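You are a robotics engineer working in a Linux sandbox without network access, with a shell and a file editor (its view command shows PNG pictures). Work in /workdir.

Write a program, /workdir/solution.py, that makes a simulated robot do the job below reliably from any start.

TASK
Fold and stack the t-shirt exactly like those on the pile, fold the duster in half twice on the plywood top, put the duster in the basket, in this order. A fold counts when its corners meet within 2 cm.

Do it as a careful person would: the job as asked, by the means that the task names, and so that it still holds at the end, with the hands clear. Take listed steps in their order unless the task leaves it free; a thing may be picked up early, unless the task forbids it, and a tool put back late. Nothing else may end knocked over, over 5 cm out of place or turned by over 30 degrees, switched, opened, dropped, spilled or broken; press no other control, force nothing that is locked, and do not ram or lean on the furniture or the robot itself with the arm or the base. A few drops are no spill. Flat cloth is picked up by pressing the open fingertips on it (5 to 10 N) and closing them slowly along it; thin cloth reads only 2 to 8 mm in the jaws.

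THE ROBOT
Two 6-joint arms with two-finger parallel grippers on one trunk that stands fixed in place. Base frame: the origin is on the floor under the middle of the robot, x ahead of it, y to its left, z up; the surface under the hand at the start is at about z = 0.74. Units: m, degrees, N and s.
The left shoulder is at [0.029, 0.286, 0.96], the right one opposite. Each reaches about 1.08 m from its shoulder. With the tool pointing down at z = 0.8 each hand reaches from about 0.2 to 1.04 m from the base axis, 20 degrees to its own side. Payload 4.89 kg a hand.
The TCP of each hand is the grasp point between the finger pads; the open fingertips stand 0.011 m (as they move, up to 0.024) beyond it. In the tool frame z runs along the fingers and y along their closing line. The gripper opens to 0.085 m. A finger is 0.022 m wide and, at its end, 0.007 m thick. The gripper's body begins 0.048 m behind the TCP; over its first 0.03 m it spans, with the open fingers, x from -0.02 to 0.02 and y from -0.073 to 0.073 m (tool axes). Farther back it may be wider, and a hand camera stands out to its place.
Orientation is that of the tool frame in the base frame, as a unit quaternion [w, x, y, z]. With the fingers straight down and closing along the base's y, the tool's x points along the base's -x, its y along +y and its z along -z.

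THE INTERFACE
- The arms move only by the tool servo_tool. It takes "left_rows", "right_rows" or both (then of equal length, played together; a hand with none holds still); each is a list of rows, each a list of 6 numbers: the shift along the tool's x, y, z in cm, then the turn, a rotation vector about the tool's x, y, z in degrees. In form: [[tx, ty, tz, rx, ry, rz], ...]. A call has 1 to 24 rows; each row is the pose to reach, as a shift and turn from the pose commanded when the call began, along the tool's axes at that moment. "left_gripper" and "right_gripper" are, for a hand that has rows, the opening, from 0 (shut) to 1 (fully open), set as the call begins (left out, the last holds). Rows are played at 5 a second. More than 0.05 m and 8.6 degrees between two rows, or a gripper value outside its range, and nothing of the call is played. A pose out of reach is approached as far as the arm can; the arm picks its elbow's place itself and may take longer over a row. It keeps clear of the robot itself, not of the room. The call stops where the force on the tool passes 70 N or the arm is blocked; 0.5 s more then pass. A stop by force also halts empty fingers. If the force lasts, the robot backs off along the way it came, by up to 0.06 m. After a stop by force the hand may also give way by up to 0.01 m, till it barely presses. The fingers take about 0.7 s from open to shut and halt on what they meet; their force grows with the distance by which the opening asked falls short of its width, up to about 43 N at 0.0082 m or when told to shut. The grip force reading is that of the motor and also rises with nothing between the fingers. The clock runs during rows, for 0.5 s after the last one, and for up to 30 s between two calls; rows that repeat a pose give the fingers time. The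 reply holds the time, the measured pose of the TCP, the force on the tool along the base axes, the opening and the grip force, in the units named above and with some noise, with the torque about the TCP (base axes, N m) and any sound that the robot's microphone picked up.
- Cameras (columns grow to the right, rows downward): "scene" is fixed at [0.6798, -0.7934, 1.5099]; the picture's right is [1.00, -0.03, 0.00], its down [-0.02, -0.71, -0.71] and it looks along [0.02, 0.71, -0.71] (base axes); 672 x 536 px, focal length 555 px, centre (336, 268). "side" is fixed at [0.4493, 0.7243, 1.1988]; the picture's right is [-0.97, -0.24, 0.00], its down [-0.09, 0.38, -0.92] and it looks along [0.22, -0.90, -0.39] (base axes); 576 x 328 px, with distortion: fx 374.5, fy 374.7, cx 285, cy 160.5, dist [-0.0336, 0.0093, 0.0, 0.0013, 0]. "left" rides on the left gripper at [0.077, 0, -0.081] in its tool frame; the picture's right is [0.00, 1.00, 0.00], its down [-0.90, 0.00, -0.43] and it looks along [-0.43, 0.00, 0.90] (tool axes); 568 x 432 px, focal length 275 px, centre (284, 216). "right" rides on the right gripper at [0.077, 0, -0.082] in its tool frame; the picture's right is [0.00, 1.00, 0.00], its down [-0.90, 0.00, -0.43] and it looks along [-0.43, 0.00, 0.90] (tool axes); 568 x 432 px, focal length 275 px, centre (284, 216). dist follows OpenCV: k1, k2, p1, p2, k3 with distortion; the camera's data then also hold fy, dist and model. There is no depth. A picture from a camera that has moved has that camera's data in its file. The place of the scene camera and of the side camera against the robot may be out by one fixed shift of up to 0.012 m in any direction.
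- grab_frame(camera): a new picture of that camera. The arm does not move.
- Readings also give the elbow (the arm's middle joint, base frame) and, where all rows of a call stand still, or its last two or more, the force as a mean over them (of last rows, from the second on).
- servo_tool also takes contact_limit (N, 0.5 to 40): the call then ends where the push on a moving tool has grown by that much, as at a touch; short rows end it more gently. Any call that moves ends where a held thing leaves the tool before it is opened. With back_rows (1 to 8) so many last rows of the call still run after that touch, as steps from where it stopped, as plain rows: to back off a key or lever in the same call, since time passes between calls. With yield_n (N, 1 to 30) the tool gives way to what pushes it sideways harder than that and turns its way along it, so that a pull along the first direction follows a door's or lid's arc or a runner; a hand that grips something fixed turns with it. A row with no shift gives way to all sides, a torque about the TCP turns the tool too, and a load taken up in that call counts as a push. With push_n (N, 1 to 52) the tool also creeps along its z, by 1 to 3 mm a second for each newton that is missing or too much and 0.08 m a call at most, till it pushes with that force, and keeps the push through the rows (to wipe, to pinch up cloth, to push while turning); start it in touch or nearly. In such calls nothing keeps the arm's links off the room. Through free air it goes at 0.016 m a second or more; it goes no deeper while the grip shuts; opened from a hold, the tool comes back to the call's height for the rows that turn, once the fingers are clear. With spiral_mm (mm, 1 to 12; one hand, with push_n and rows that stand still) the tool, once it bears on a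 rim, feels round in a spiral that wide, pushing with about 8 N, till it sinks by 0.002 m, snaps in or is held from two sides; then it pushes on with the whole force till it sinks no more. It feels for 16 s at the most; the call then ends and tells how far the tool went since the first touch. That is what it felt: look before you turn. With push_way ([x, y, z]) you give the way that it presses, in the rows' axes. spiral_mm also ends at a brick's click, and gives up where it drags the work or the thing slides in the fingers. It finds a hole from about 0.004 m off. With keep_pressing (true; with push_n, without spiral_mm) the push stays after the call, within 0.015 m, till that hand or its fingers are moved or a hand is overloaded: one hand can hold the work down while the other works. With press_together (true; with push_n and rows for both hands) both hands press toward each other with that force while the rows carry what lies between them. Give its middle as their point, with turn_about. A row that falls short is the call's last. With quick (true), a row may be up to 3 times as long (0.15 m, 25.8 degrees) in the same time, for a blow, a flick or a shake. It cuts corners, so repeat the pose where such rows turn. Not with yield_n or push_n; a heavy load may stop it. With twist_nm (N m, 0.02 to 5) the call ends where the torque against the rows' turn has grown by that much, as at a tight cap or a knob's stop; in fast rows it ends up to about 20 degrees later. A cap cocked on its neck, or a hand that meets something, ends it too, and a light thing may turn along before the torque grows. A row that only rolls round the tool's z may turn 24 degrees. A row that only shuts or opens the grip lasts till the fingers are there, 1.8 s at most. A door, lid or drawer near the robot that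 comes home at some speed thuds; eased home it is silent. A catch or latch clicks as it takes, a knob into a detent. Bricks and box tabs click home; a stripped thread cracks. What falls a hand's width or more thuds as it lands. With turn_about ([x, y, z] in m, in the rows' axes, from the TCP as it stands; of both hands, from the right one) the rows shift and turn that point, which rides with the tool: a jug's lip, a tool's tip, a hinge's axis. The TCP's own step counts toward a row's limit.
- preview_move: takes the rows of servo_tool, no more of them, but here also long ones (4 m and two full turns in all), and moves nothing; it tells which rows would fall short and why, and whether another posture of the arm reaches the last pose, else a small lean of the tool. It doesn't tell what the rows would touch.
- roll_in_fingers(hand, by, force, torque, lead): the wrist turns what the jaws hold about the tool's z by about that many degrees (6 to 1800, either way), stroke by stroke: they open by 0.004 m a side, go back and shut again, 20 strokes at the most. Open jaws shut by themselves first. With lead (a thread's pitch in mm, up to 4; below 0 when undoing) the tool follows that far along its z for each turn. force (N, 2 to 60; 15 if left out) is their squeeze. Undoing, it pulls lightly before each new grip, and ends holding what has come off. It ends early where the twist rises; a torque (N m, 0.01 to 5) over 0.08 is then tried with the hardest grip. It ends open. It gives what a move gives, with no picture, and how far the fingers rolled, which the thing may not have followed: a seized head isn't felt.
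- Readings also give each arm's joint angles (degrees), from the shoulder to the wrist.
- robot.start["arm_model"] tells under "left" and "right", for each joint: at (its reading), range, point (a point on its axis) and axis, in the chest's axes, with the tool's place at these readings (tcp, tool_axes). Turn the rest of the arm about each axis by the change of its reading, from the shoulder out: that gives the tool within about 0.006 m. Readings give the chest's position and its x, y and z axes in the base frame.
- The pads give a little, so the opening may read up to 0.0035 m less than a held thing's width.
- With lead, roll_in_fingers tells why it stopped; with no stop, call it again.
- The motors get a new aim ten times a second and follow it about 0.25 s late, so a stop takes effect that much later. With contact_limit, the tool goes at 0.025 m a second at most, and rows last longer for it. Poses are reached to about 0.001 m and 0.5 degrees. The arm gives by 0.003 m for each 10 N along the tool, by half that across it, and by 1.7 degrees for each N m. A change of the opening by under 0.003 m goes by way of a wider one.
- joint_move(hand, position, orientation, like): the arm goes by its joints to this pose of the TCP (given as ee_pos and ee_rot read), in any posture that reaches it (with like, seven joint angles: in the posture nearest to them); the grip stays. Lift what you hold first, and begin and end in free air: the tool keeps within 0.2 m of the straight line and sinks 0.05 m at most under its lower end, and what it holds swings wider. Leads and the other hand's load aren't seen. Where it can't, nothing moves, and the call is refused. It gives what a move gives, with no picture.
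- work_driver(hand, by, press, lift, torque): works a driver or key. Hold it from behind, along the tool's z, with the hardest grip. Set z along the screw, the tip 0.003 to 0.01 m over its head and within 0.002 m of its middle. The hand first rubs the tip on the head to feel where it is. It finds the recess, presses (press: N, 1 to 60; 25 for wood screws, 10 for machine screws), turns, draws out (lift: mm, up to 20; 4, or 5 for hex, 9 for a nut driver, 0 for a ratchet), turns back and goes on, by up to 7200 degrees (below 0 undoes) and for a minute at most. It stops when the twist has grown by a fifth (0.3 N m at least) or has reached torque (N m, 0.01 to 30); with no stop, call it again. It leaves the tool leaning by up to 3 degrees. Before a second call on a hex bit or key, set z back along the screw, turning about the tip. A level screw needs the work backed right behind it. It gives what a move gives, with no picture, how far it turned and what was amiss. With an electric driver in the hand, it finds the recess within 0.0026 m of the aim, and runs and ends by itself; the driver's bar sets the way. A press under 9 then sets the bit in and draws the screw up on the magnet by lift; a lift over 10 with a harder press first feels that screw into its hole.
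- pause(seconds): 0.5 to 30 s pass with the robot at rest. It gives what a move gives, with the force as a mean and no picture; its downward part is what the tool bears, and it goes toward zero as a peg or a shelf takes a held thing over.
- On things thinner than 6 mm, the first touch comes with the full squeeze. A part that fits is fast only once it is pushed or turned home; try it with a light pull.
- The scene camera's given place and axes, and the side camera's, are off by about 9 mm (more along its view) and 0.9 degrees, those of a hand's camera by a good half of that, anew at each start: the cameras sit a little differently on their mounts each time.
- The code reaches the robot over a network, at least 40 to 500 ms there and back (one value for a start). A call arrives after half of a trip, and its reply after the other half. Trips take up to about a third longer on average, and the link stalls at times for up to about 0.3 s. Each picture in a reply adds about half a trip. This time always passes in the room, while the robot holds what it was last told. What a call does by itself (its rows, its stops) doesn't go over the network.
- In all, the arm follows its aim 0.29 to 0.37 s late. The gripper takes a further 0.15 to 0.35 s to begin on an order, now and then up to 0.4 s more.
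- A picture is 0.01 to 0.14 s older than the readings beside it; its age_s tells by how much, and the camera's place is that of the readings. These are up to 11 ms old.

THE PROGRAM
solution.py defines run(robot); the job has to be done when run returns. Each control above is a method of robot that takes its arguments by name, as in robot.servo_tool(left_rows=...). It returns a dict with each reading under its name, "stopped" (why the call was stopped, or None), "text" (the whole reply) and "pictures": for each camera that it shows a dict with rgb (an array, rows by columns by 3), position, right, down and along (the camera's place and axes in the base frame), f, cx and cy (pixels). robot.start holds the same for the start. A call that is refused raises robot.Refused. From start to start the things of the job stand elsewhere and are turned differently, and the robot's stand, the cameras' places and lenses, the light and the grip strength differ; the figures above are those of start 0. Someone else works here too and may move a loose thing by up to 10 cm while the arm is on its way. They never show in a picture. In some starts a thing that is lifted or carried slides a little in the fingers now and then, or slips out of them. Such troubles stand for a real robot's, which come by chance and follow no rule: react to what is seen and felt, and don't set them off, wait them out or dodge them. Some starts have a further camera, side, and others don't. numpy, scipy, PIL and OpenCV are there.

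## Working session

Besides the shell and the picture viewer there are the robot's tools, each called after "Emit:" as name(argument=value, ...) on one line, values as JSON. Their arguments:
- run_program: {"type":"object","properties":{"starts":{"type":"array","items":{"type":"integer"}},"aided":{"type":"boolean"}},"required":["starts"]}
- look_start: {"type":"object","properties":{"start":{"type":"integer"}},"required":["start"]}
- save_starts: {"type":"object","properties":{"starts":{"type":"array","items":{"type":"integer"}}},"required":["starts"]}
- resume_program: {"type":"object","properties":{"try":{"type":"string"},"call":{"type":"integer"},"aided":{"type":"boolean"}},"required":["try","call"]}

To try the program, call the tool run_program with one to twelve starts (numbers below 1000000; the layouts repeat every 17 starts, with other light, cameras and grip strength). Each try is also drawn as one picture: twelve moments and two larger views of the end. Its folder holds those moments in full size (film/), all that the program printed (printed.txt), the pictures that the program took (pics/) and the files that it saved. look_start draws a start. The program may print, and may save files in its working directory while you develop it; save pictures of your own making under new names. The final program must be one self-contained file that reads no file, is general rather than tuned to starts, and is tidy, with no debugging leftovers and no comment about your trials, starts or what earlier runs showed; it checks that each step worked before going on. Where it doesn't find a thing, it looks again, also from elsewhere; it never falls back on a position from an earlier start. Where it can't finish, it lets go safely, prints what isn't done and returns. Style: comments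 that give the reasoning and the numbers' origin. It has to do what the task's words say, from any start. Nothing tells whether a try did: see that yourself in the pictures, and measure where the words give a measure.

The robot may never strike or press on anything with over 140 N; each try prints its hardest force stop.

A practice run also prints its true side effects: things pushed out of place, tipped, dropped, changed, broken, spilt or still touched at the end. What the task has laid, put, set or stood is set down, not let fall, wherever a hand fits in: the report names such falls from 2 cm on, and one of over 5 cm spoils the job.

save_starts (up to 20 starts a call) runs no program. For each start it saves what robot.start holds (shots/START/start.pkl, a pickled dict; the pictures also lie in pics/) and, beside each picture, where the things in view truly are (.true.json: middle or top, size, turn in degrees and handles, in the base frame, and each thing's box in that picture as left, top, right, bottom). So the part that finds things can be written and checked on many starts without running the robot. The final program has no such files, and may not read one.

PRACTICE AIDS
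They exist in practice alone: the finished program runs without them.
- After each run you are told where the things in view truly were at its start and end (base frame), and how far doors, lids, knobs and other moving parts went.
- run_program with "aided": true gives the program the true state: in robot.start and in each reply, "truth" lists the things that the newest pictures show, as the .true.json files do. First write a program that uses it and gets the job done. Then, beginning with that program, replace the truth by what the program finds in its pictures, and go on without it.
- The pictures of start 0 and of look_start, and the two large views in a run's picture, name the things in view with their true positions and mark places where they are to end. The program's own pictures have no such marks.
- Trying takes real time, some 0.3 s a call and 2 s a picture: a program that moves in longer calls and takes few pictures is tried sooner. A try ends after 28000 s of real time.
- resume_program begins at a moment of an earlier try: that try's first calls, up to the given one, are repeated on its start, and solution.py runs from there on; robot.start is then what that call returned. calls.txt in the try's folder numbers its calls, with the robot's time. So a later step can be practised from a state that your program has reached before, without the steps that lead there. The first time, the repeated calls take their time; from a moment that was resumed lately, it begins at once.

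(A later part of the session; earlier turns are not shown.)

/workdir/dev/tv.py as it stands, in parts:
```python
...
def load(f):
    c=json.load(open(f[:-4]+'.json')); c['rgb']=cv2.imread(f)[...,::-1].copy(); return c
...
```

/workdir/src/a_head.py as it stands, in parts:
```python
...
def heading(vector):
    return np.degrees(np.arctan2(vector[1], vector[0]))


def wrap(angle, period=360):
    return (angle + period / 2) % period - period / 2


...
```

```bash
cd /workdir && cat dev/lib1.py dev/e5.py; cat dev/brief.sh; cat dev/tv.py
```

```text
import numpy as np, cv2, time, json
from scipy.spatial.transform import Rotation as Rot
TABLE=0.74
TIP=0.024
HANDS=('left','right')
DRY=False
def quatR(q): return Rot.from_quat([q[1],q[2],q[3],q[0]])
DOWN=quatR([0,0,1,0])
def unit(deg): return np.array([np.cos(np.radians(deg)),np.sin(np.radians(deg))])
def pose(xy,h,yaw=0,lean=(0,0)): return np.array([xy[0],xy[1],h,yaw,lean[0],lean[1]],float)
def tcp(p):
    R=Rot.from_rotvec([p[5],-p[4],0],degrees=True)*Rot.from_euler('z',p[3],degrees=True)*DOWN
    return np.array([p[0],p[1],TABLE+p[2]+(0.06 if DRY and p[2]<0.2 else 0)*(1-p[2]/0.2)])-TIP*R.apply([0,0,1]),R
BASE={'left':np.array([0.06,0.42]),'right':np.array([0.06,-0.42])}
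def stretch(h,p):
    q,R=tcp(p); a=R.apply([0,0,1]); w=q-0.242*a; d=w[:2]-BASE[h]; sg=1 if h=='left' else -1
    ang=np.arctan2(d[1],d[0])+sg*np.arcsin(min(1,0.134/np.linalg.norm(d)))
    rad=np.array([np.cos(ang),np.sin(ang),0]); n=np.array([-np.sin(ang),np.cos(ang),0])
    z5=np.cross(a,n); z5/=np.linalg.norm(z5); w4=w-0.1*z5
    return np.hypot((w4[:2]-BASE[h])@rad[:2],w4[2]-0.96)
def reach(h,p,way,limit=0.795):
    """p with the least further lean along way that brings it within reach"""
    for l in range(0,46):
        q=p+np.r_[0,0,0,0,l*way]
        if stretch(h,q)<limit: break
    return q
def to_pose(pos,R,yaw0):
    a=R.apply([0,0,1]); t=np.degrees(np.arccos(np.clip(-a[2],-1,1))); lean=t*a[:2]/max(1e-9,np.linalg.norm(a[:2]))
    x=(Rot.from_rotvec([lean[1],-lean[0],0],degrees=True).inv()*R*DOWN.inv()).apply([1,0,0])
    yaw=yaw0+(np.degrees(np.arctan2(x[1],x[0]))-yaw0+180)%360-180
    tip=pos+TIP*a
    return pose(tip,tip[2]-TABLE,yaw,lean)
class Bot:
    def __init__(s,robot):
        s.r=robot; s.last=robot.start; s.t0=time.time(); s.f=open('log.txt','w'); s.n=0
        s.cmd={h:(s.pos(h),s.rot(h)) for h in HANDS}
        s.at={h:pose(s.pos(h),s.pos(h)[2]-TIP-TABLE) for h in HANDS}
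        s.truth={t['name']:t for t in robot.start.get('truth',[])}
    def pos(s,h): return np.array(s.last[h+'_ee_pos'])
    def rot(s,h): return quatR(s.last[h+'_ee_rot'])
    def say(s,*a): print(*a,file=s.f,flush=True)
    def log(s,tag=''):
        L=s.last
        s.say(f"#{s.n} [{time.time()-s.t0:.0f}s t={L['t']:.1f}] {tag}",*[f"| {h[0]} {np.round(s.pos(h),3).tolist()} e{np.round(1000*(s.pos(h)-s.cmd[h][0])).astype(int).tolist()} F{L.get(h+'_mean force',L[h+'_ft_force'])} o{L[h+'_opening']}" for h in HANDS])
        for l in L['text'].split('\n'):
            if not l.startswith(('left_','right_','chest','t:','left joints','right joints')): s.say('      !!',l)
        for t in L.get('truth',[]): s.truth[t['name']]=t
    def tell(s,name):
        t=s.truth[name]; s.say('   truth',name,t['centre'],t['corners'],t['top_z'])
    def servo(s,**k):
        s.last=s.r.servo_tool(**k); s.n+=1; return s.last
    def play(s,paths,grip=None,tag='',**k):
        n=len(next(iter(paths.values()))); m=-(-n//24); size=-(-n//m); short=False
        for i in range(0,n,size):
            a=dict(k)
            for h,p in paths.items():
                p0,R0=s.cmd[h]; inv=R0.inv(); rows=[tcp(q) for q in p[i:i+size]]
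                a[h+'_rows']=[[*map(float,100*inv.apply(q-p0)),*map(float,(inv*R).as_rotvec(degrees=True))] for q,R in rows]
                s.cmd[h]=rows[-1]; s.at[h]=p[i:i+size][-1]
                if grip and h in grip: a[h+'_gripper']=min(1,grip[h]/0.085)
            s.servo(**a); s.log(tag)
            for h in paths:
                if np.linalg.norm(s.pos(h)-s.cmd[h][0])>0.015 and 'push_n' not in k:
                    s.say('      !! off',h,s.last[h+'_joint angles']); s.cmd[h]=(s.pos(h),s.rot(h)); s.at[h]=to_pose(s.pos(h),s.rot(h),s.at[h][3]); short=True
            if short: break
        return s.last
    def go(s,step=0.04,turn=7.5,grip=None,hold=0,ease=True,tag='',opts={},**goals):
        W={h:np.vstack([s.at[h],g]) for h,g in goals.items()}
        seg=np.zeros(len(next(iter(W.values())))-1)
        for w in W.values():
            T=[tcp(p) for p in w]
            d=np.array([np.linalg.norm(T[i+1][0]-T[i][0]) for i in range(len(T)-1)])
            seg=np.maximum(seg,np.maximum(d/step,np.linalg.norm(np.diff(w[:,3:],axis=0),axis=1)/turn))
        c=np.r_[0,np.cumsum(seg+1e-6)]
        n=int(np.ceil(c[-1]+(1 if ease else 0))); wts=np.ones(n)
        if ease and n>2: wts[[0,-1]]=0.5
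        t=np.r_[np.cumsum(wts)/wts.sum(),np.ones(hold)]*c[-1]
        return s.play({h:np.stack([np.interp(t,c,w[:,j]) for j in range(6)],1) for h,w in W.items()},grip,tag,**opts)
    def sync(s,hands):
        for h in hands: s.cmd[h]=(s.pos(h),s.cmd[h][1])
    def pic(s,*cs):
        for c in cs:
            r=s.r.grab_frame(camera=c); s.n+=1
            for t in r.get('truth',[]): s.truth[t['name']]=t
        return r['pictures'][c]
    def pinch(s,width=0.04,steps=(0.5,0),force=7,base=0,tries=2,least=0.0015,**spots):
        s.go(grip={h:width for h in spots},tag='over',**{h:[pose(p,max(0.12,base+0.08) if s.at[h][2]>0.06+base else base+0.03,p[3],p[4:]),pose(p,base+0.010+0.011*np.sin(np.radians(np.hypot(*p[4:]))),p[3],p[4:])] for h,p in spots.items()},hold=1)
        if DRY: s.say('      joints',[s.last[h+'_joint angles'] for h in spots]); return
        low={h:pose(p,s.at[h][2]-0.007,p[3],p[4:]) for h,p in spots.items()}
        s.play({h:[low[h]]*4 for h in spots},tag='press',push_n=force)
        for i in range(3):
            if all(s.last[h+'_ft_force'][2]>force-2 for h in spots): break
            s.servo(push_n=force,**{h+'_rows':[[0]*6]*2 for h in spots}); s.log('press more')
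        for w in steps:
            s.servo(push_n=force,**{h+'_rows':[[0]*6]*2 for h in spots},**{h+'_gripper':w*width/0.085 for h in spots}); s.log('close')
        for h in spots:
            z=s.cmd[h][1].apply([0,0,1]); F=-np.dot(s.last[h+'_ft_force'],z)
            s.cmd[h]=(s.cmd[h][0]+z*((s.pos(h)-s.cmd[h][0])@z+0.0003*F),s.cmd[h][1])
        bad={h:p for h,p in spots.items() if s.last[h+'_opening']<least}
        if bad and tries>1:
            s.say('      !! again',list(bad))
            s.go(step=0.02,tag='off',grip={h:width for h in bad},**{h:s.at[h]+[0,0,0.02,0,0,0] for h in bad})
            s.pinch(width+0.01,(0.7,0.35,0),force+2,base,tries-1,least,**bad)
    def release(s,hands,width=0.03,back=(0,0)):
        s.go(grip={h:width for h in hands},step=0.02,tag='open',hold=2,ease=False,**{h:s.at[h] for h in hands})
        def up(h,z):
            p=s.at[h]+[0,0,z,0,0,0]; d=p[:2]-BASE[h]; return reach(h,p,d/np.linalg.norm(d),0.805)
        s.go(step=0.035,tag='up',**{h:[up(h,0.04),up(h,0.12)] for h in hands})
HALF=0.137
def shirt_truth(b):
    C=np.array(b.truth['orange t-shirt']['corners'])[:,:2]
    i=min(range(4),key=lambda i:abs(np.linalg.norm(C[i]-C[(i+1)%4])-0.498))
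    a,c=C[i],C[(i+1)%4]; hem=(a+c)/2; t=(c-a)/np.linalg.norm(c-a); u=np.array([-t[1],t[0]])
    if u@(C.mean(0)-hem)<0: u=-u
    return hem+0.35*u,u
def heading(v): return np.degrees(np.arctan2(v[1],v[0]))
def seq(L): return {h:[l[h] for l in L] for h in L[0]}
def snap(b,*c):
    if not DRY: b.pic(*c)
def look(b):
    b.go(right=pose((0.58,-0.45),0.48,0,(-15,0)),left=pose((0.5,0.1),0.45,0,(-12,0)),grip={'left':0.085,'right':0.085},tag='look',step=0.045)
    snap(b,'right'); b.tell('orange t-shirt')
def ridge(c,a,collar,off,spread=0):
    u=unit(a); n=unit(a-90); e=(0.298,0.325) if collar>0 else (0.325,0.298)
    return {'left':c+off*n+(e[0]+spread/2)*u,'right':c+off*n-(e[1]+spread/2)*u}
def fold_under(b,c0,a0,c1,a1,collar,side,lift,path,P):
    Q=ridge(c0,a0,collar,side*HALF)
    b.pinch(steps=P['steps'],left=reach('left',pose(Q['left'],0,a0),-unit(a0)),right=pose(Q['right'],0,a0-180))
    def at(f,inward,h,t=0):
        a=a0+(a1-a0)*f; Q=ridge(c0+(c1-c0)*f,a,collar,side*(HALF-inward),P['spread']*min(1,h/0.1+(t>0))); tv=-side*t*unit(a-90)
        return dict(left=reach('left',pose(Q['left'],h,a,tv),-unit(a)),right=pose(Q['right'],h,a-180,tv))
    b.go(step=0.035,tag='lift',**seq([at(*l) for l in lift]))
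    b.go(step=0.03,tag='lay',**seq([at(1,i,h,P['tilt']*(k+1)/len(path)) for k,(i,h) in enumerate(path)]))
    b.release(HANDS)
def pair(c,phi,h,w,vee=(0,0),lean=(0,0),yaws=(-180,-180)):
    """left hand at c+w*unit(phi), right opposite; both lean inward; the jaws close across the line between them"""
    t=unit(phi); l=pose(c+w*t,h,phi+yaws[0],np.array(lean)-vee[0]*t); d=l[:2]-BASE['left']
    return dict(left=reach('left',l,d/np.linalg.norm(d)),right=pose(c-w*t,h,phi+yaws[1],np.array(lean)+vee[1]*t))
def unpinch(b,hands,width,force=3):
    if DRY: return b.release(hands)
    b.servo(push_n=force,**{h+'_rows':[[0]*6]*3 for h in hands}); b.log('press')
    b.servo(**{h+'_rows':[[0,0,0,0,0,0]]*2 for h in hands},**{h+'_gripper':width/0.085 for h in hands}); b.log('spread')
    b.sync(hands); b.go(step=0.035,tag='up',**{h:[b.at[h]+[0,0,0.04,0,0,0],reach(h,b.at[h]+[0,0,0.12,0,0,0],unit(20))] for h in hands})
def shirt(b,P):
    c0,u=shirt_truth(b); collar=1 if u[1]>0 else -1; a0=heading(u*collar)
    if collar>0: c1,a1=np.array([0.475,-0.43]),a0+np.clip(80-a0,-P['rot'],P['rot'])
    else: c1,a1=np.array([0.47,-0.46]),a0+np.clip(88-a0,-10,10)
    fold_under(b,c0,a0,c1,a1,collar,-1,[(0,0.005,0.04),(0.3,0.1,0.2),(0.7,0.22,0.30),(1,0.29,0.26)],[(0.14,0.12),(0.015,0.012)],P)
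    look(b)
    fold_under(b,c1,a1,c1,a1,collar,1,[(0,0.008,0.04),(0,0.06,0.13),(0,0.15,0.21),(0,0.245,0.243)],[(0.12,0.105),(0.012,0.014)],P)
    look(b)
    u=unit(a1); v=P['v']; w=v+P['sp3']/2
    if collar>0:
        phi=a1+90; Y=(-180,-180); V=(0,P['lean'])
        b.pinch(steps=P['steps'],width=0.045,least=0.0045,**pair(c1,phi,0,v,V,yaws=Y))
        L=[pair(c1,phi,0.03,w,V,yaws=Y),pair(c1+0.02*u,phi,0.2,w,V,yaws=Y),pair(c1+0.06*u,phi,0.40,w,V,yaws=Y)]
    else:
        phi=a1-90; Y=(-180,0); e=c1+0.315*u; V=(0,0)
        b.go(tag='to',**pair(e,phi,0.2,0.11,yaws=Y))
        b.pinch(steps=P['steps'],**pair(e,phi,0,0.105,yaws=Y))
        d=np.array([0,0.135])
        b.go(step=0.03,tag='drag',**seq([pair(e+0.15*d,phi,0.04,0.108,yaws=Y),pair(e+0.6*d,phi,0.07,0.108,yaws=Y),pair(e+d,phi,0.055,0.108,yaws=Y)]))
        b.release(HANDS,0.04); look(b)
        c1=c1+d-0.012*u
        b.go(tag='to',**pair(c1,phi,0.15,v,yaws=Y))
        b.pinch(steps=P['steps'],width=0.045,least=0.0045,**pair(c1,phi,0,v,V,yaws=Y))
        L=[pair(c1,phi,0.03,w,V,yaws=Y),pair(c1+0.03*u,phi,0.2,w,V,yaws=Y),pair(c1+0.09*u,phi,0.41,w,V,yaws=Y)]
    b.go(step=0.04,tag='lift',**seq(L))
    snap(b,'side','scene')
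    V=P['vee']
    b.go(step=0.035,turn=6,tag='carry',**seq([pair(np.array([0.58,-0.1]),(phi+90)/2,0.43,w,V,yaws=Y),pair(np.array([0.63,0.093]),90,0.41,w,V,yaws=Y)]))
    snap(b,'side','scene')
    b.go(step=0.03,tag='lay',**seq([pair(np.array([x,0.093]),90,h,w,V,(t,0),yaws=Y) for x,h,t in [(0.62,0.37,0),(0.36,0.125,0),(0.27,0.062,0)]]))
    b.release(HANDS,0.035)
    look(b); snap(b,'left','side')
def duster(b,P):
    def frame():
        C=np.array(b.truth['duster']['corners'])[:,:2]; c=C.mean(0)
        e=max([C[1]-C[0],C[2]-C[1],C[3]-C[2],C[0]-C[3]],key=lambda v:v[0]/np.linalg.norm(v))
        return c,heading(e)
    def dlook(c):
        b.go(right=pose(c+[0.02,0],0.22,0,(-15,0)),left=pose((0.55,0.15),0.3,0,(-12,0)),grip={'left':0.085,'right':0.085},tag='look',step=0.045)
        snap(b,'right'); b.tell('duster')
    def both(c,a,h,w,turn=0,lean=(0,0)): return dict(left=reach('left',pose(c+w*unit(a+90),h,a+turn,lean-10*unit(a+90)*(turn!=0)),unit(a)),right=reach('right',pose(c-w*unit(a+90),h,a-turn,lean+10*unit(a+90)*(turn!=0)),unit(a)))
    c,a=frame(); u=unit(a); T=P['d1turn']; w=0.10 if T==0 else 0.115; e=P['d1e']
    b.go(tag='to',**both(c-e*u,a,0.25,w,T))
    b.pinch(steps=P['dsteps'],base=0.004,width=0.05,tries=3,**both(c-e*u,a,0,w,T))
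    w+=P['d1spread']
    b.go(tag='lift',step=0.035,**seq([both(c-e*u,a,0.05,w,T),both(c-0.06*u,a,0.2,w,T),both(c-0.08*u,a,0.32,w,T)]))
    snap(b,'scene','side')
    y=-0.25
    b.go(tag='carry',step=0.04,**seq([both(np.array([0.67,y]),0,0.31,w,T),both(np.array([0.65,y]),0,0.225,w,T)]))
    b.go(tag='lay',step=0.025,**seq([both(np.array([0.46,y]),0,0.05,w,T),both(np.array([0.40,y]),0,0.008,w,T)]))
    unpinch(b,HANDS,0.055); dlook(np.array([0.51,y]))
    c,a=frame()
    if DRY: c,a=np.array([0.51,y]),0
    if c[1]>-0.1: return
    u=unit(a); w=0.115
    b.go(tag='to',**both(c,a,0.2,w,90))
    b.pinch(steps=P['dsteps'],width=0.045,**both(c,a,0,w,90)); w+=0.003
    b.go(tag='lift',step=0.03,**seq([both(c+0.02*u,a,0.05,w,90),both(c+0.07*u,a,0.105,w,90),both(c+0.12*u,a,0.118,w,90)]))
    b.go(tag='lay',step=0.02,**seq([both(c+0.05*u,a,0.05,w,90,P['dtilt']/2*u),both(c-0.005*u,a,0.012,w,90,P['dtilt']*u)]))
    b.release(HANDS,0.025); dlook(c+0.06*u)
    c,a=frame()
    if DRY: c,a=np.array([0.57,y]),0
    n=unit(a+90); c=c-P['d3off']*unit(a)
    b.pinch(steps=P['dsteps'],width=P['d3w'],right=pose(c,0,a),least=0.0035)
    b.go(tag='lift',step=0.03,right=[pose(c+0.02*n,0.05,a),pose(c+0.08*n,0.12,a),pose(c+0.135*n,0.137,a)])
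    snap(b,'side','right','scene')
    b.go(tag='lay',step=0.02,right=[pose(c+0.055*n,0.055,a,P['dtilt']/2*n),pose(c-0.005*n,0.015,a,P['dtilt']*n)])
    b.release(['right'],0.03); dlook(c+0.07*n)
    c,a=frame()
    if DRY: c,a=np.array([0.57,y+0.07]),0
    n=unit(a+90); k=np.array(b.truth['wash basket']['top'][:2])
    if P['d4']=='crease': g=c-0.06*n; yaw=a; s=1
    elif P['d4']=='mid': g=c; yaw=a; s=0
    elif P['d4']=='near': g=c-0.035*n; yaw=a; s=1
    else: g=c+0.06*n; yaw=a; s=-1
    b.pinch(steps=P['dsteps'],width=0.065,base=0.012,right=pose(g,0,yaw))
    b.go(tag='lift',step=0.03,right=[pose(g+0.04*s*n,0.08,yaw),pose(g+0.06*s*n,0.2,yaw)],left=[pose((0.5,0.25),0.3,0),pose((0.45,0.3),0.3,0)])
    snap(b,'side','right','scene')
    k=k+[-0.03,-0.01]
    if s==0: W=[pose(k,0.2,yaw),pose(k,0.018,yaw)]
    else: W=[pose(k+0.06*s*n,0.2,yaw),pose(k+0.05*s*n,0.115,yaw),pose(k-0.06*s*n,0.018,yaw)]
    b.go(tag='carry',step=0.03,right=[reach('right',p,unit(30)) for p in W])
    unpinch(b,['right'],0.06)
    b.go(right=pose((0.55,-0.28),0.3,0),tag='off'); b.go(left=pose((0.74,k[1]),0.25,0,(0,0)),grip={'left':0.085},tag='look')
    snap(b,'left','side'); b.tell('duster')
def run(robot):
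    b=Bot(robot); c=robot.start['truth']; c=[t for t in c if t['name']=='wash basket'][0]['top'][0]
    P=dict(steps=(0.5,0),spread=0.02,tilt=25,rot=10,v=0.10,lean=14,vee=(0,8),sp3=0.008,dsteps=(0.5,0),d1turn=0,d1e=0.10,d1spread=0.004,dtilt=25,d3off=0,d3w=0.05,d4='mid')
    if c==0.817: P.update(v=0.085,lean=17,vee=(4,14),d4='crease',d3w=0.065)      # 6
    if c==0.832: P.update(d1turn=90,d1e=0.08,d4='near',dtilt=0,d3off=0.015)      # 0
    if c==0.802: P.update(d4='free',vee=(0,0))      # 1
    if c not in (0.817,0.832,0.802): P.update(v=0.085,vee=(6,6),d1e=0.085)      # 3
    shirt(b,P); duster(b,P)
#!/bin/bash
# brief.sh run : last close of each pinch, truths and warnings
for d in /workdir/runs/$1_start*; do echo "== $d"; awk '{ if (prev ~ /\] close/ && $0 !~ /\] close/) print prev; if ($0 ~ /!!|truth/) print; prev=$0 } END{print substr(prev,1,40)}' $d/log.txt | sed -E 's/ e\[[^]]*\]//g; s/ F\[[^]]*\]//g' | cut -c1-170; done
import sys,json,glob,time
SRC=''.join(open(f).read() for f in sorted(glob.glob('/workdir/src/[a-z]_*.py')))
exec(SRC)
def load(f):
    c=json.load(open(f[:-4]+'.json')); c['rgb']=cv2.imread(f)[...,::-1].copy(); return c
def truth(s): return {t['name']:t for t in reversed(json.load(open(f'/workdir/shots/{s}/pics/000_scene.true.json'))['things'])}
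```

```bash
cd /workdir && ls runs/011_start6 runs/011_start6/pics runs/011_start6/film; cat dev/t1.py dev/t2.py dev/t3.py; cat dev/ortho.py; cat dev/mont.py; ls runs/004_start0/pics
```

```text
runs/011_start6:
calls.txt
film
film.png
log.txt
pics
printed.txt
solution.py

runs/011_start6/film:
00_0s.png
01_20s.png
02_38s.png
03_52s.png
04_68s.png
05_85s.png
06_101s.png
07_122s.png
08_151s.png
09_171s.png
10_204s.png
11_224s.png

runs/011_start6/pics:
000_left.json
000_left.png
000_right.json
000_right.png
000_scene.json
000_scene.png
000_side.json
000_side.png
014_right.json
014_right.png
028_right.json
028_right.png
036_side.json
036_side.png
037_scene.json
037_scene.png
039_side.json
039_side.png
040_scene.json
040_scene.png
047_right.json
047_right.png
048_left.json
048_left.png
049_side.json
049_side.png
058_scene.json
058_scene.png
059_side.json
059_side.png
068_right.json
068_right.png
090_right.json
090_right.png
099_side.json
099_side.png
100_right.json
100_right.png
101_scene.json
101_scene.png
106_right.json
106_right.png
117_side.json
117_side.png
118_right.json
118_right.png
119_scene.json
119_scene.png
127_left.json
127_left.png
128_side.json
128_side.png
exec(open('/workdir/dev/tv.py').read())
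np.set_printoptions(precision=1,suppress=True,linewidth=160)
for s in (0,1,2,3,4,5,6,7,8,9,15,16):
    P=[load(f) for f in sorted(glob.glob(f'/workdir/runs/004_start{s}/pics/*_right.png'))[1:]]
    t=time.time(); m=find_mount(P,((0.27,1.0),(-1.05,-0.14))); t=time.time()-t
    T=truth(s); out=[]
    for mm in (np.zeros(6),m):
        e=[]
        for p in P:
            v=View(p,mm); G=grid((0.6,1.05),(-0.15,0.3),0.001); px=v.pixels(G,0.006)
            M=sample(v.tint(2,0),px)>0.2
            if v.shows(px)[M].mean()>0.995 and M.sum()>65000: e.append(1000*(G[M].mean(0)-T['duster']['centre'][:2]))
        out.append(np.array(e).ravel())
    m2=find_mount([P[0],P[2],P[3]],((0.27,1.0),(-1.05,-0.14)))
    print(s,f'{t:.1f}s',1000*m[:3],np.degrees(m[3:])*10,'3v',1000*m2[:3],np.degrees(m2[3:])*10,out[0],out[1])
exec(open('/workdir/dev/tv.py').read())
import pickle
np.set_printoptions(precision=1,suppress=True,linewidth=170)
half=np.array([(0,.249),(.415,.25),(.40,.297),(.541,.371),(.645,.211),(.688,.09),(.70,.08),(.675,0.0)])-[0.35,0]
SH=np.vstack([half,half[-2::-1]*[1,-1]])
allpts=[];mounts={}
for s in (0,1,2,3,4,5,6,7,8,9,15,16):
    P=[load(f) for f in sorted(glob.glob(f'/workdir/runs/004_start{s}/pics/*_right.png'))[1:]]
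    m=find_mount(P,((0.27,1.0),(-1.05,-0.14))); mounts[s]=m
    T=truth(s); out=[]
    for mm in (np.zeros(6),m):
        V=[View(p,mm) for p in P]; lev=orange_level(V[0],((0.25,1.0),(-1.0,0.25)))
        M=[v.tint(0,1)>lev for v in V]
        t=time.time(); F0=search(V[:1],M[:1],SH,0.002,range(0,360,5),((0.35,0.85),(-0.9,-0.2))); t=time.time()-t
        r=[]
        for v,k in zip(V,M):
            E=edge_points(v,k,0.002); F=refine(F0,SH,E); r.append(np.r_[1000*F.local(T['orange t-shirt']['centre'][:2]),F.angle])
            if mm is m: allpts.append(F.local(E))
        r=np.array(r); r[:,2]=10*(r[:,2]-r[:,2].mean()); out.append(r)
    print(s,f'{t:.1f} lev {lev:.2f} ang {F.angle:.1f}','raw',out[0][[0,3],:2].ravel(),'cal',out[1].ravel())
pickle.dump(mounts,open('/workdir/tmp/mounts.pkl','wb'))
A=np.vstack(allpts); im=np.zeros((900,900),np.float32)
for sg in (1,-1):
    ij=np.round((A*[1,sg]+0.45)*1000).astype(int); ij=ij[((ij>=0)&(ij<900)).all(1)]; np.add.at(im,(ij[:,1],ij[:,0]),1)
im=cv2.cvtColor(np.clip(im*25,0,255).astype('u1'),cv2.COLOR_GRAY2BGR)
cv2.polylines(im,[np.round((SH+0.45)*1000).astype('i4')],True,(0,0,255))
cv2.imwrite('/workdir/tmp/o.png',cv2.resize(im[40:480,60:860],None,fx=2,fy=2,interpolation=cv2.INTER_NEAREST))
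exec(open('/workdir/dev/tv.py').read())
np.set_printoptions(precision=2,suppress=True,linewidth=170)
for s in range(17):
  for h in ('right','left'):
    p=load(f'/workdir/shots/{s}/pics/000_{h}.png'); v=View(p)
    if h=='left' and s not in(7,): continue
    fs=sorted(glob.glob(f'/workdir/runs/004_start{s}/pics/*_{h}.png'))
    if not fs: continue
    v=View(load(fs[1]))
    def col(x,y,z=0):
        px=v.pixels(grid((x-.03,x+.03),(y-.03,y+.03),0.004),z); return np.median(sample(v.rgb,px).reshape(-1,3),0)
    C=[col(0.6,-0.45 if h=='right' else -0.2),col(0.5,-0.98) if h=='right' else col(0.64,0.22),col(0.44,0.05,0.04),col(0.8,0.08)]
    print(s,h,[c.astype(int).tolist() for c in C],np.array([(c[0]-c[1])/(c[0]+c[1]+8) for c in C]),np.array([(c[2]-c[0])/(c[0]+c[2]+8) for c in C]))
import json,cv2,numpy as np,sys
def load(f):
    c=json.load(open(f[:-4]+'.json')); c['rgb']=cv2.imread(f)[...,::-1].copy(); return c
def project(c,P):
    d=np.asarray(P)-np.array(c['position']); z=d@np.array(c['along'])
    x=d@np.array(c['right'])/z; y=d@np.array(c['down'])/z
    if 'dist' in c:
        k1,k2,p1,p2,k3=c['dist']; r=x*x+y*y; g=1+k1*r+k2*r*r+k3*r**3
        x,y=x*g+2*p1*x*y+p2*(r+2*x*x),y*g+p1*(r+2*y*y)+2*p2*x*y
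    return np.stack([c['cx']+c['f']*x,c['cy']+c.get('fy',c['f'])*y],-1),z
def ortho(c,z=0.742,box=(0.15,1.1,-1.0,0.35),res=0.001,grid=True):
    xs=np.arange(box[0],box[1],res); ys=np.arange(box[2],box[3],res)
    Y,X=np.meshgrid(ys,xs); uv,d=project(c,np.stack([X,Y,np.full_like(X,z)],-1)); uv[d<0]=-9
    im=cv2.remap(c['rgb'],uv[...,0].astype('f4')-.5,uv[...,1].astype('f4')-.5,cv2.INTER_CUBIC)[...,::-1].copy()
    if grid:
        for x in np.arange(np.ceil(box[0]*10)/10,box[1],0.1):
            for y in np.arange(np.ceil(box[2]*10)/10,box[3],0.1):
                cv2.drawMarker(im,(round((y-box[2])/res),round((x-box[0])/res)),(0,255,0),cv2.MARKER_CROSS,7)
            cv2.putText(im,f'{x:.1f}',(0,round((x-box[0])/res)),0,0.45,(0,255,255))
        for y in np.arange(np.ceil(box[2]*10)/10,box[3],0.1): cv2.putText(im,f'{y:.1f}',(round((y-box[2])/res)-12,12),0,0.45,(0,255,255))
    return im
if __name__=='__main__':
    cv2.imwrite('/workdir/tmp/o.png',ortho(load(sys.argv[1]),float(sys.argv[2]) if len(sys.argv)>2 else 0.742))
import sys,cv2,numpy as np,glob,os
def mont(files,out,cols=3,w=568,h=432):
    ims=[]
    for f in files:
        im=cv2.imread(f); s=min(w/im.shape[1],h/im.shape[0]); im=cv2.resize(im,None,fx=s,fy=s,interpolation=cv2.INTER_AREA if s<1 else cv2.INTER_CUBIC)
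        c=np.zeros((h,w,3),np.uint8); c[:im.shape[0],:im.shape[1]]=im[:h,:w]
        cv2.putText(c,os.path.basename(f)[:-4],(5,18),0,0.6,(0,255,255),2); ims.append(c)
    while len(ims)%cols: ims.append(np.zeros_like(ims[0]))
    cv2.imwrite(out,np.vstack([np.hstack(ims[i:i+cols]) for i in range(0,len(ims),cols)]))
if __name__=='__main__':
    a=sys.argv[1:]; cols=3;w=568
    while a[0].startswith('-'):
        if a[0]=='-c': cols=int(a[1])
        if a[0]=='-w': w=int(a[1])
        a=a[2:]
    mont(a,'/workdir/tmp/m.png',cols,w,int(w*0.76))
000_left.json
000_left.png
000_right.json
000_right.png
000_scene.json
000_scene.png
000_side.json
000_side.png
002_right.json
002_right.png
003_left.json
003_left.png
006_right.json
006_right.png
007_left.json
007_left.png
010_right.json
010_right.png
011_left.json
011_left.png
013_right.json
013_right.png
014_left.json
014_left.png
015_scene.json
015_scene.png
```

View /workdir/start0/pics/000_scene.png

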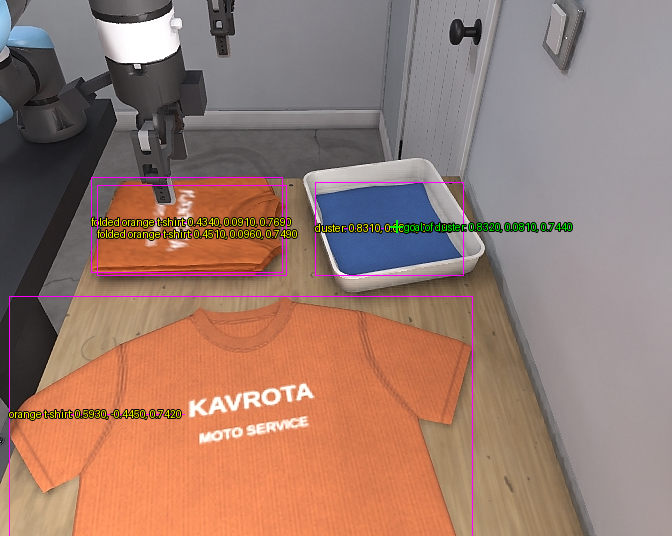

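```bash
cd /workdir && python3 dev/mont.py -c 4 -w 480 runs/011_start6/pics/{047_right,058_scene,068_right,090_right,101_scene,106_right,119_scene,127_left}.png runs/011_start0/pics/0[6-9]*_right.png runs/011_start0/pics/1*_right.png; ls runs/011_start0/pics/*.png; cat runs/011_start6/printed.txt | head -30
```

```text
runs/011_start0/pics/000_left.png
runs/011_start0/pics/000_right.png
runs/011_start0/pics/000_scene.png
runs/011_start0/pics/000_side.png
runs/011_start0/pics/014_right.png
runs/011_start0/pics/028_right.png
runs/011_start0/pics/044_side.png
runs/011_start0/pics/045_scene.png
runs/011_start0/pics/048_side.png
runs/011_start0/pics/049_scene.png
runs/011_start0/pics/056_right.png
runs/011_start0/pics/057_left.png
runs/011_start0/pics/058_side.png
runs/011_start0/pics/067_scene.png
runs/011_start0/pics/068_side.png
runs/011_start0/pics/077_right.png
runs/011_start0/pics/091_right.png
runs/011_start0/pics/105_side.png
runs/011_start0/pics/106_right.png
runs/011_start0/pics/107_scene.png
runs/011_start0/pics/112_right.png
runs/011_start0/pics/123_side.png
runs/011_start0/pics/124_right.png
runs/011_start0/pics/125_scene.png
runs/011_start0/pics/133_left.png
runs/011_start0/pics/134_side.png
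```

View /workdir/tmp/m.png

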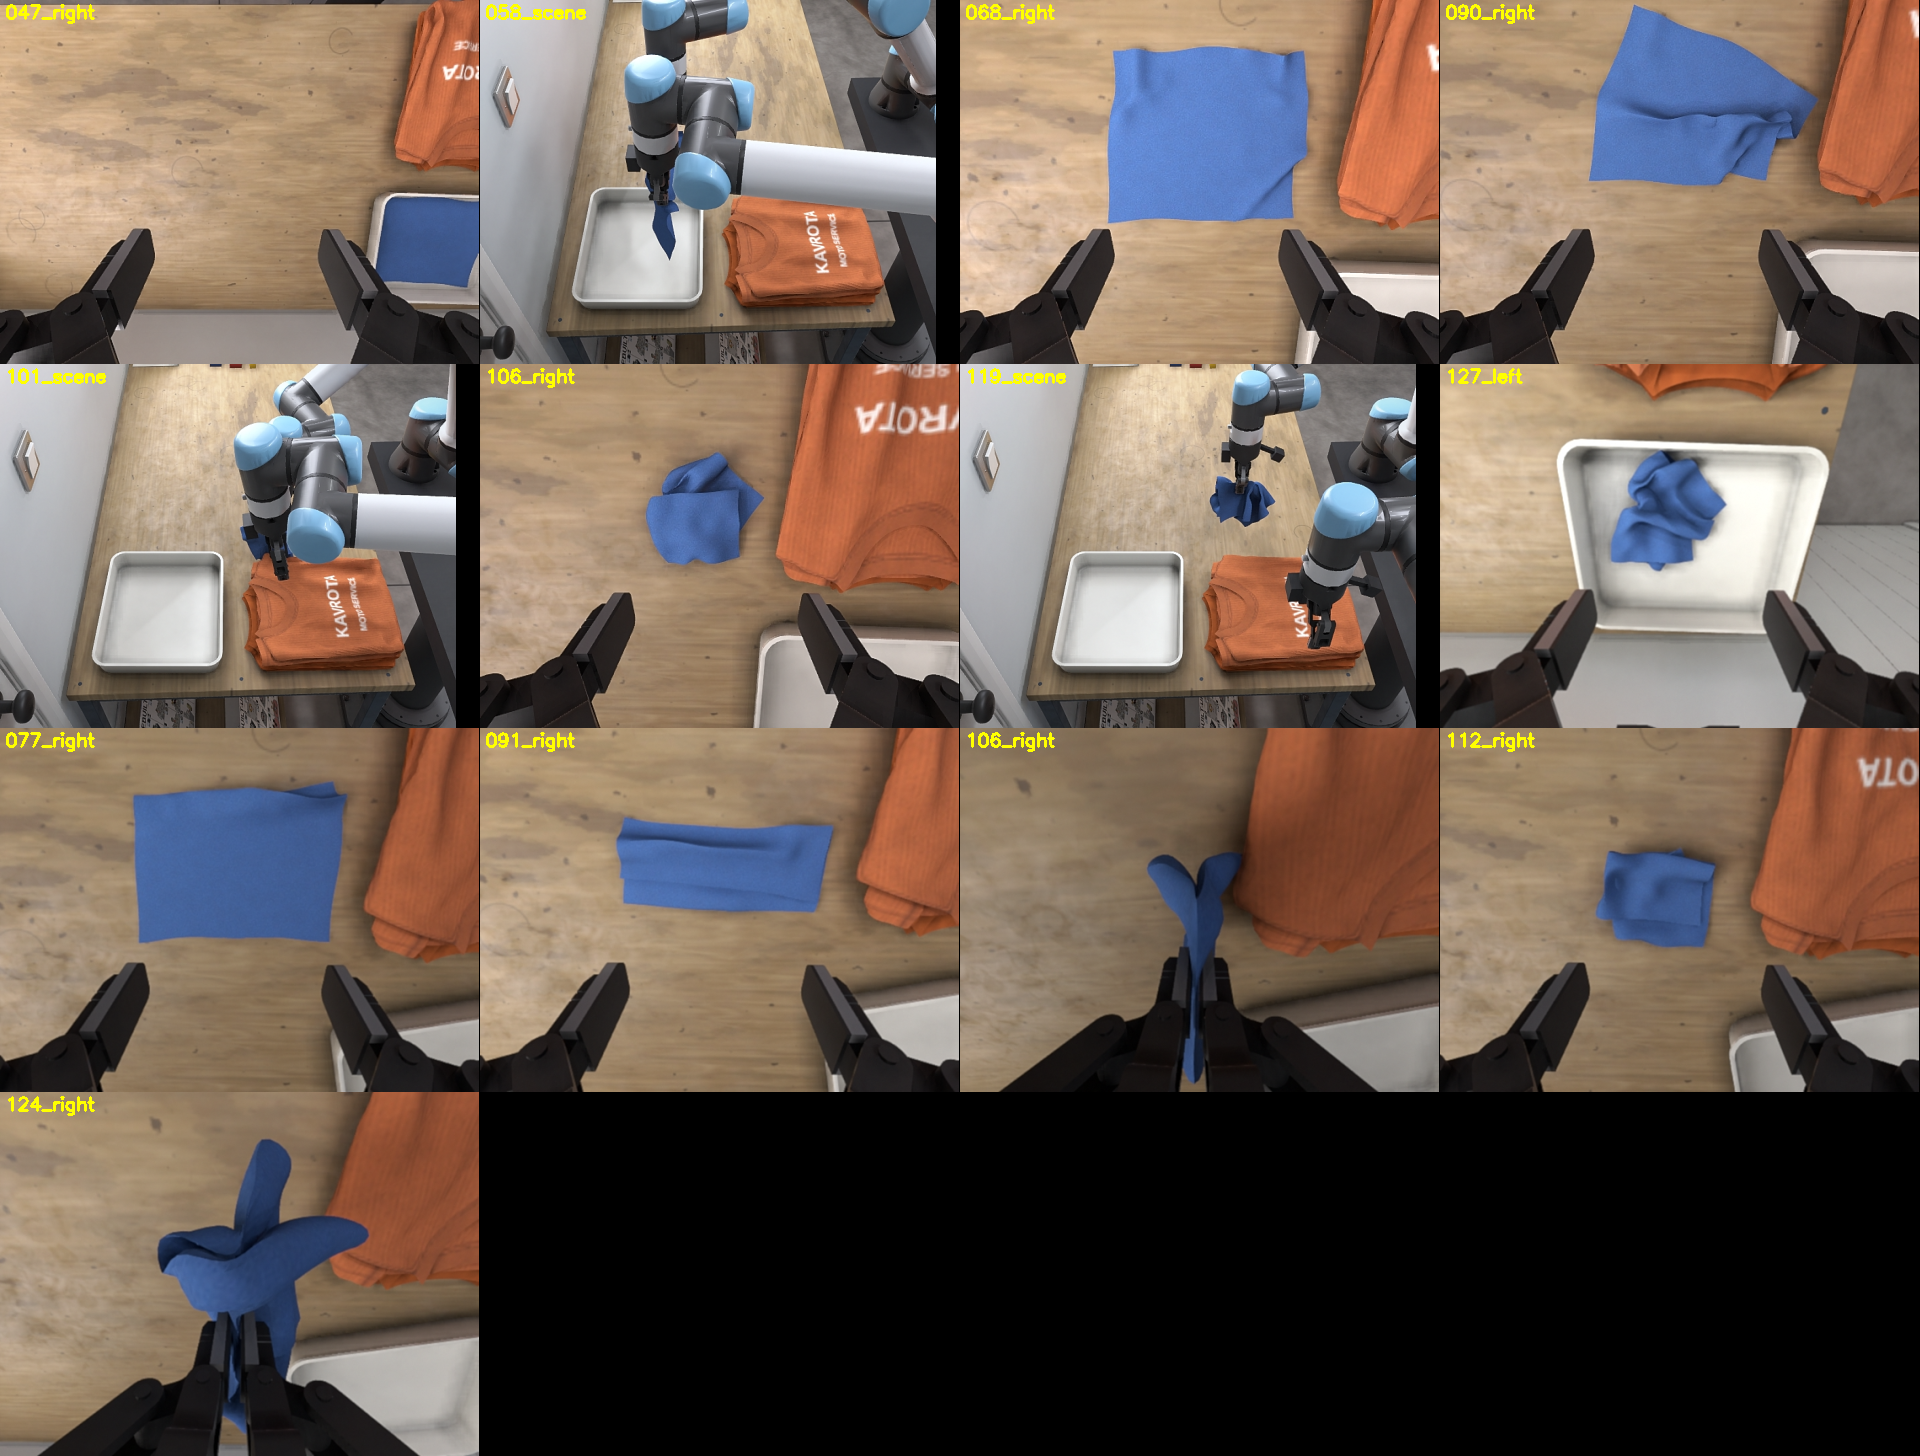

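```bash
cd /workdir && grep -h "truth duster" runs/011_start0/log.txt runs/011_start3/log.txt; python3 - <<'E'
exec(open('dev/tv.py').read())
import pickle
for s in range(17):
    T={}
    for c in ('scene','left','right'):
        for t in json.load(open(f'shots/{s}/pics/000_{c}.true.json'))['things']: T[t['name']]=t
    d=T['duster'];k=T['wash basket']
    if s==0: print(d);print(k); print(T.keys())
    C=np.array(d['corners'])[:,:2]
    print(s,k['top'],k.get('turn'),k.get('yaw'),d['centre'],[ (round(np.linalg.norm(C[i]-C[i-1]),3),round(wrap(heading(C[i]-C[i-1]),90),1)) for i in range(4)])
E
cat runs/011_start0/printed.txt | head; head -5 runs/011_start0/calls.txt
```

```text
   truth duster [0.474, -0.254, 0.743] [[0.37, -0.126, 0.741], [0.39, -0.391, 0.741], [0.598, -0.399, 0.741], [0.592, -0.112, 0.742]] 0.764
   truth duster [0.524, -0.255, 0.744] [[0.458, -0.389, 0.744], [0.576, -0.399, 0.742], [0.586, -0.121, 0.741], [0.466, -0.11, 0.749]] 0.764
   truth duster [0.527, -0.216, 0.75] [[0.466, -0.272, 0.773], [0.587, -0.272, 0.753], [0.605, -0.145, 0.741], [0.484, -0.133, 0.749]] 0.78
   truth duster [0.791, 0.034, 0.754] [[0.711, 0.074, 0.745], [0.741, -0.026, 0.762], [0.87, 0.011, 0.761], [0.868, 0.095, 0.745]] 0.789
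   truth duster [0.582, -0.211, 0.751] [[0.474, -0.104, 0.752], [0.58, -0.351, 0.749], [0.658, -0.379, 0.741], [0.542, -0.091, 0.741]] 0.785
   truth duster [0.6, -0.2, 0.75] [[0.574, -0.341, 0.76], [0.672, -0.357, 0.741], [0.668, -0.124, 0.741], [0.537, -0.053, 0.741]] 0.786
   truth duster [0.596, -0.176, 0.752] [[0.497, -0.174, 0.741], [0.676, -0.261, 0.741], [0.7, -0.156, 0.741], [0.575, -0.055, 0.741]] 0.785
   truth duster [0.757, 0.081, 0.758] [[0.678, 0.128, 0.745], [0.785, 0.003, 0.745], [0.846, 0.01, 0.745], [0.736, 0.197, 0.745]] 0.787
{'name': 'duster', 'centre': [0.831, 0.082, 0.745], 'corners': [[0.684, 0.202, 0.745], [0.738, -0.082, 0.745], [0.988, -0.04, 0.745], [0.934, 0.244, 0.746]], 'top_z': 0.746, 'box': [364, 244, 516, 346]}
{'name': 'wash basket', 'top': [0.832, 0.081, 0.744], 'size': [0.314, 0.274], 'yaw': -79.0}
dict_keys(['orange t-shirt', 'duster', 'plywood top', 'wash basket', 'folded orange t-shirt'])
0 [0.832, 0.081, 0.744] None -79.0 [0.831, 0.082, 0.745] [(np.float64(0.254), np.float64(9.5)), (np.float64(0.289), np.float64(10.8)), (np.float64(0.254), np.float64(9.5)), (np.float64(0.289), np.float64(10.8))]
1 [0.802, 0.099, 0.744] None -94.0 [0.802, 0.101, 0.745] [(np.float64(0.289), np.float64(-4.6)), (np.float64(0.253), np.float64(-5.9)), (np.float64(0.289), np.float64(-4.8)), (np.float64(0.254), np.float64(-5.9))]
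2 [0.846, 0.064, 0.744] None -86.0 [0.845, 0.065, 0.745] [(np.float64(0.254), np.float64(2.5)), (np.float64(0.29), np.float64(3.8)), (np.float64(0.254), np.float64(2.5)), (np.float64(0.29), np.float64(3.8))]
3 [0.792, 0.103, 0.744] None -91.0 [0.792, 0.105, 0.745] [(np.float64(0.289), np.float64(-1.2)), (np.float64(0.254), np.float64(-2.5)), (np.float64(0.289), np.float64(-1.2)), (np.float64(0.254), np.float64(-2.5))]
4 [0.819, 0.064, 0.744] None -87.0 [0.818, 0.065, 0.745] [(np.float64(0.254), np.float64(1.8)), (np.float64(0.289), np.float64(2.8)), (np.float64(0.254), np.float64(1.6)), (np.float64(0.29), np.float64(2.8))]
5 [0.827, 0.068, 0.744] None -92.0 [0.826, 0.069, 0.745] [(np.float64(0.289), np.float64(-2.8)), (np.float64(0.254), np.float64(-4.1)), (np.float64(0.289), np.float64(-2.8)), (np.float64(0.254), np.float64(-4.1))]
6 [0.817, 0.068, 0.744] None -92.0 [0.816, 0.069, 0.745] [(np.float64(0.289), np.float64(-2.4)), (np.float64(0.254), np.float64(-3.6)), (np.float64(0.29), np.float64(-2.4)), (np.float64(0.253), np.float64(-3.4))]
7 [0.832, 0.077, 0.744] None -96.0 [0.831, 0.078, 0.745] [(np.float64(0.29), np.float64(-6.7)), (np.float64(0.253), np.float64(-7.9)), (np.float64(0.29), np.float64(-6.7)), (np.float64(0.253), np.float64(-7.9))]
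8 [0.853, 0.064, 0.744] None -86.0 [0.852, 0.065, 0.745] [(np.float64(0.254), np.float64(1.8)), (np.float64(0.29), np.float64(3.0)), (np.float64(0.254), np.float64(2.0)), (np.float64(0.289), np.float64(3.0))]
9 [0.804, 0.103, 0.744] None -91.0 [0.803, 0.105, 0.745] [(np.float64(0.29), np.float64(-1.4)), (np.float64(0.254), np.float64(-2.5)), (np.float64(0.289), np.float64(-1.4)), (np.float64(0.254), np.float64(-2.7))]
10 [0.828, 0.071, 0.744] None -84.0 [0.827, 0.072, 0.745] [(np.float64(0.254), np.float64(4.7)), (np.float64(0.29), np.float64(5.9)), (np.float64(0.254), np.float64(4.5)), (np.float64(0.291), np.float64(5.9))]
11 [0.808, 0.065, 0.744] None -91.0 [0.807, 0.066, 0.745] [(np.float64(0.289), np.float64(-1.8)), (np.float64(0.254), np.float64(-3.2)), (np.float64(0.29), np.float64(-1.8)), (np.float64(0.254), np.float64(-2.9))]
12 [0.844, 0.065, 0.744] None -97.0 [0.843, 0.066, 0.745] [(np.float64(0.289), np.float64(-7.1)), (np.float64(0.254), np.float64(-8.4)), (np.float64(0.29), np.float64(-7.1)), (np.float64(0.254), np.float64(-8.2))]
13 [0.805, 0.082, 0.744] None -89.0 [0.804, 0.083, 0.745] [(np.float64(0.254), np.float64(-0.2)), (np.float64(0.289), np.float64(1.0)), (np.float64(0.254), np.float64(-0.5)), (np.float64(0.29), np.float64(1.0))]
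14 [0.818, 0.081, 0.744] None -91.0 [0.817, 0.082, 0.745] [(np.float64(0.289), np.float64(-2.0)), (np.float64(0.254), np.float64(-3.2)), (np.float64(0.289), np.float64(-2.0)), (np.float64(0.254), np.float64(-3.2))]
15 [0.785, 0.097, 0.744] None -90.0 [0.784, 0.098, 0.745] [(np.float64(0.254), np.float64(-1.8)), (np.float64(0.29), np.float64(-0.6)), (np.float64(0.254), np.float64(-1.8)), (np.float64(0.29), np.float64(-0.6))]
16 [0.785, 0.097, 0.744] None -90.0 [0.784, 0.098, 0.745] [(np.float64(0.254), np.float64(-1.8)), (np.float64(0.29), np.float64(-0.6)), (np.float64(0.254), np.float64(-1.8)), (np.float64(0.29), np.float64(-0.6))]
1 5.5 s servo_tool
2 7.3 s servo_tool
3 9.5 s servo_tool
4 15.8 s servo_tool
5 19.4 s servo_tool
```

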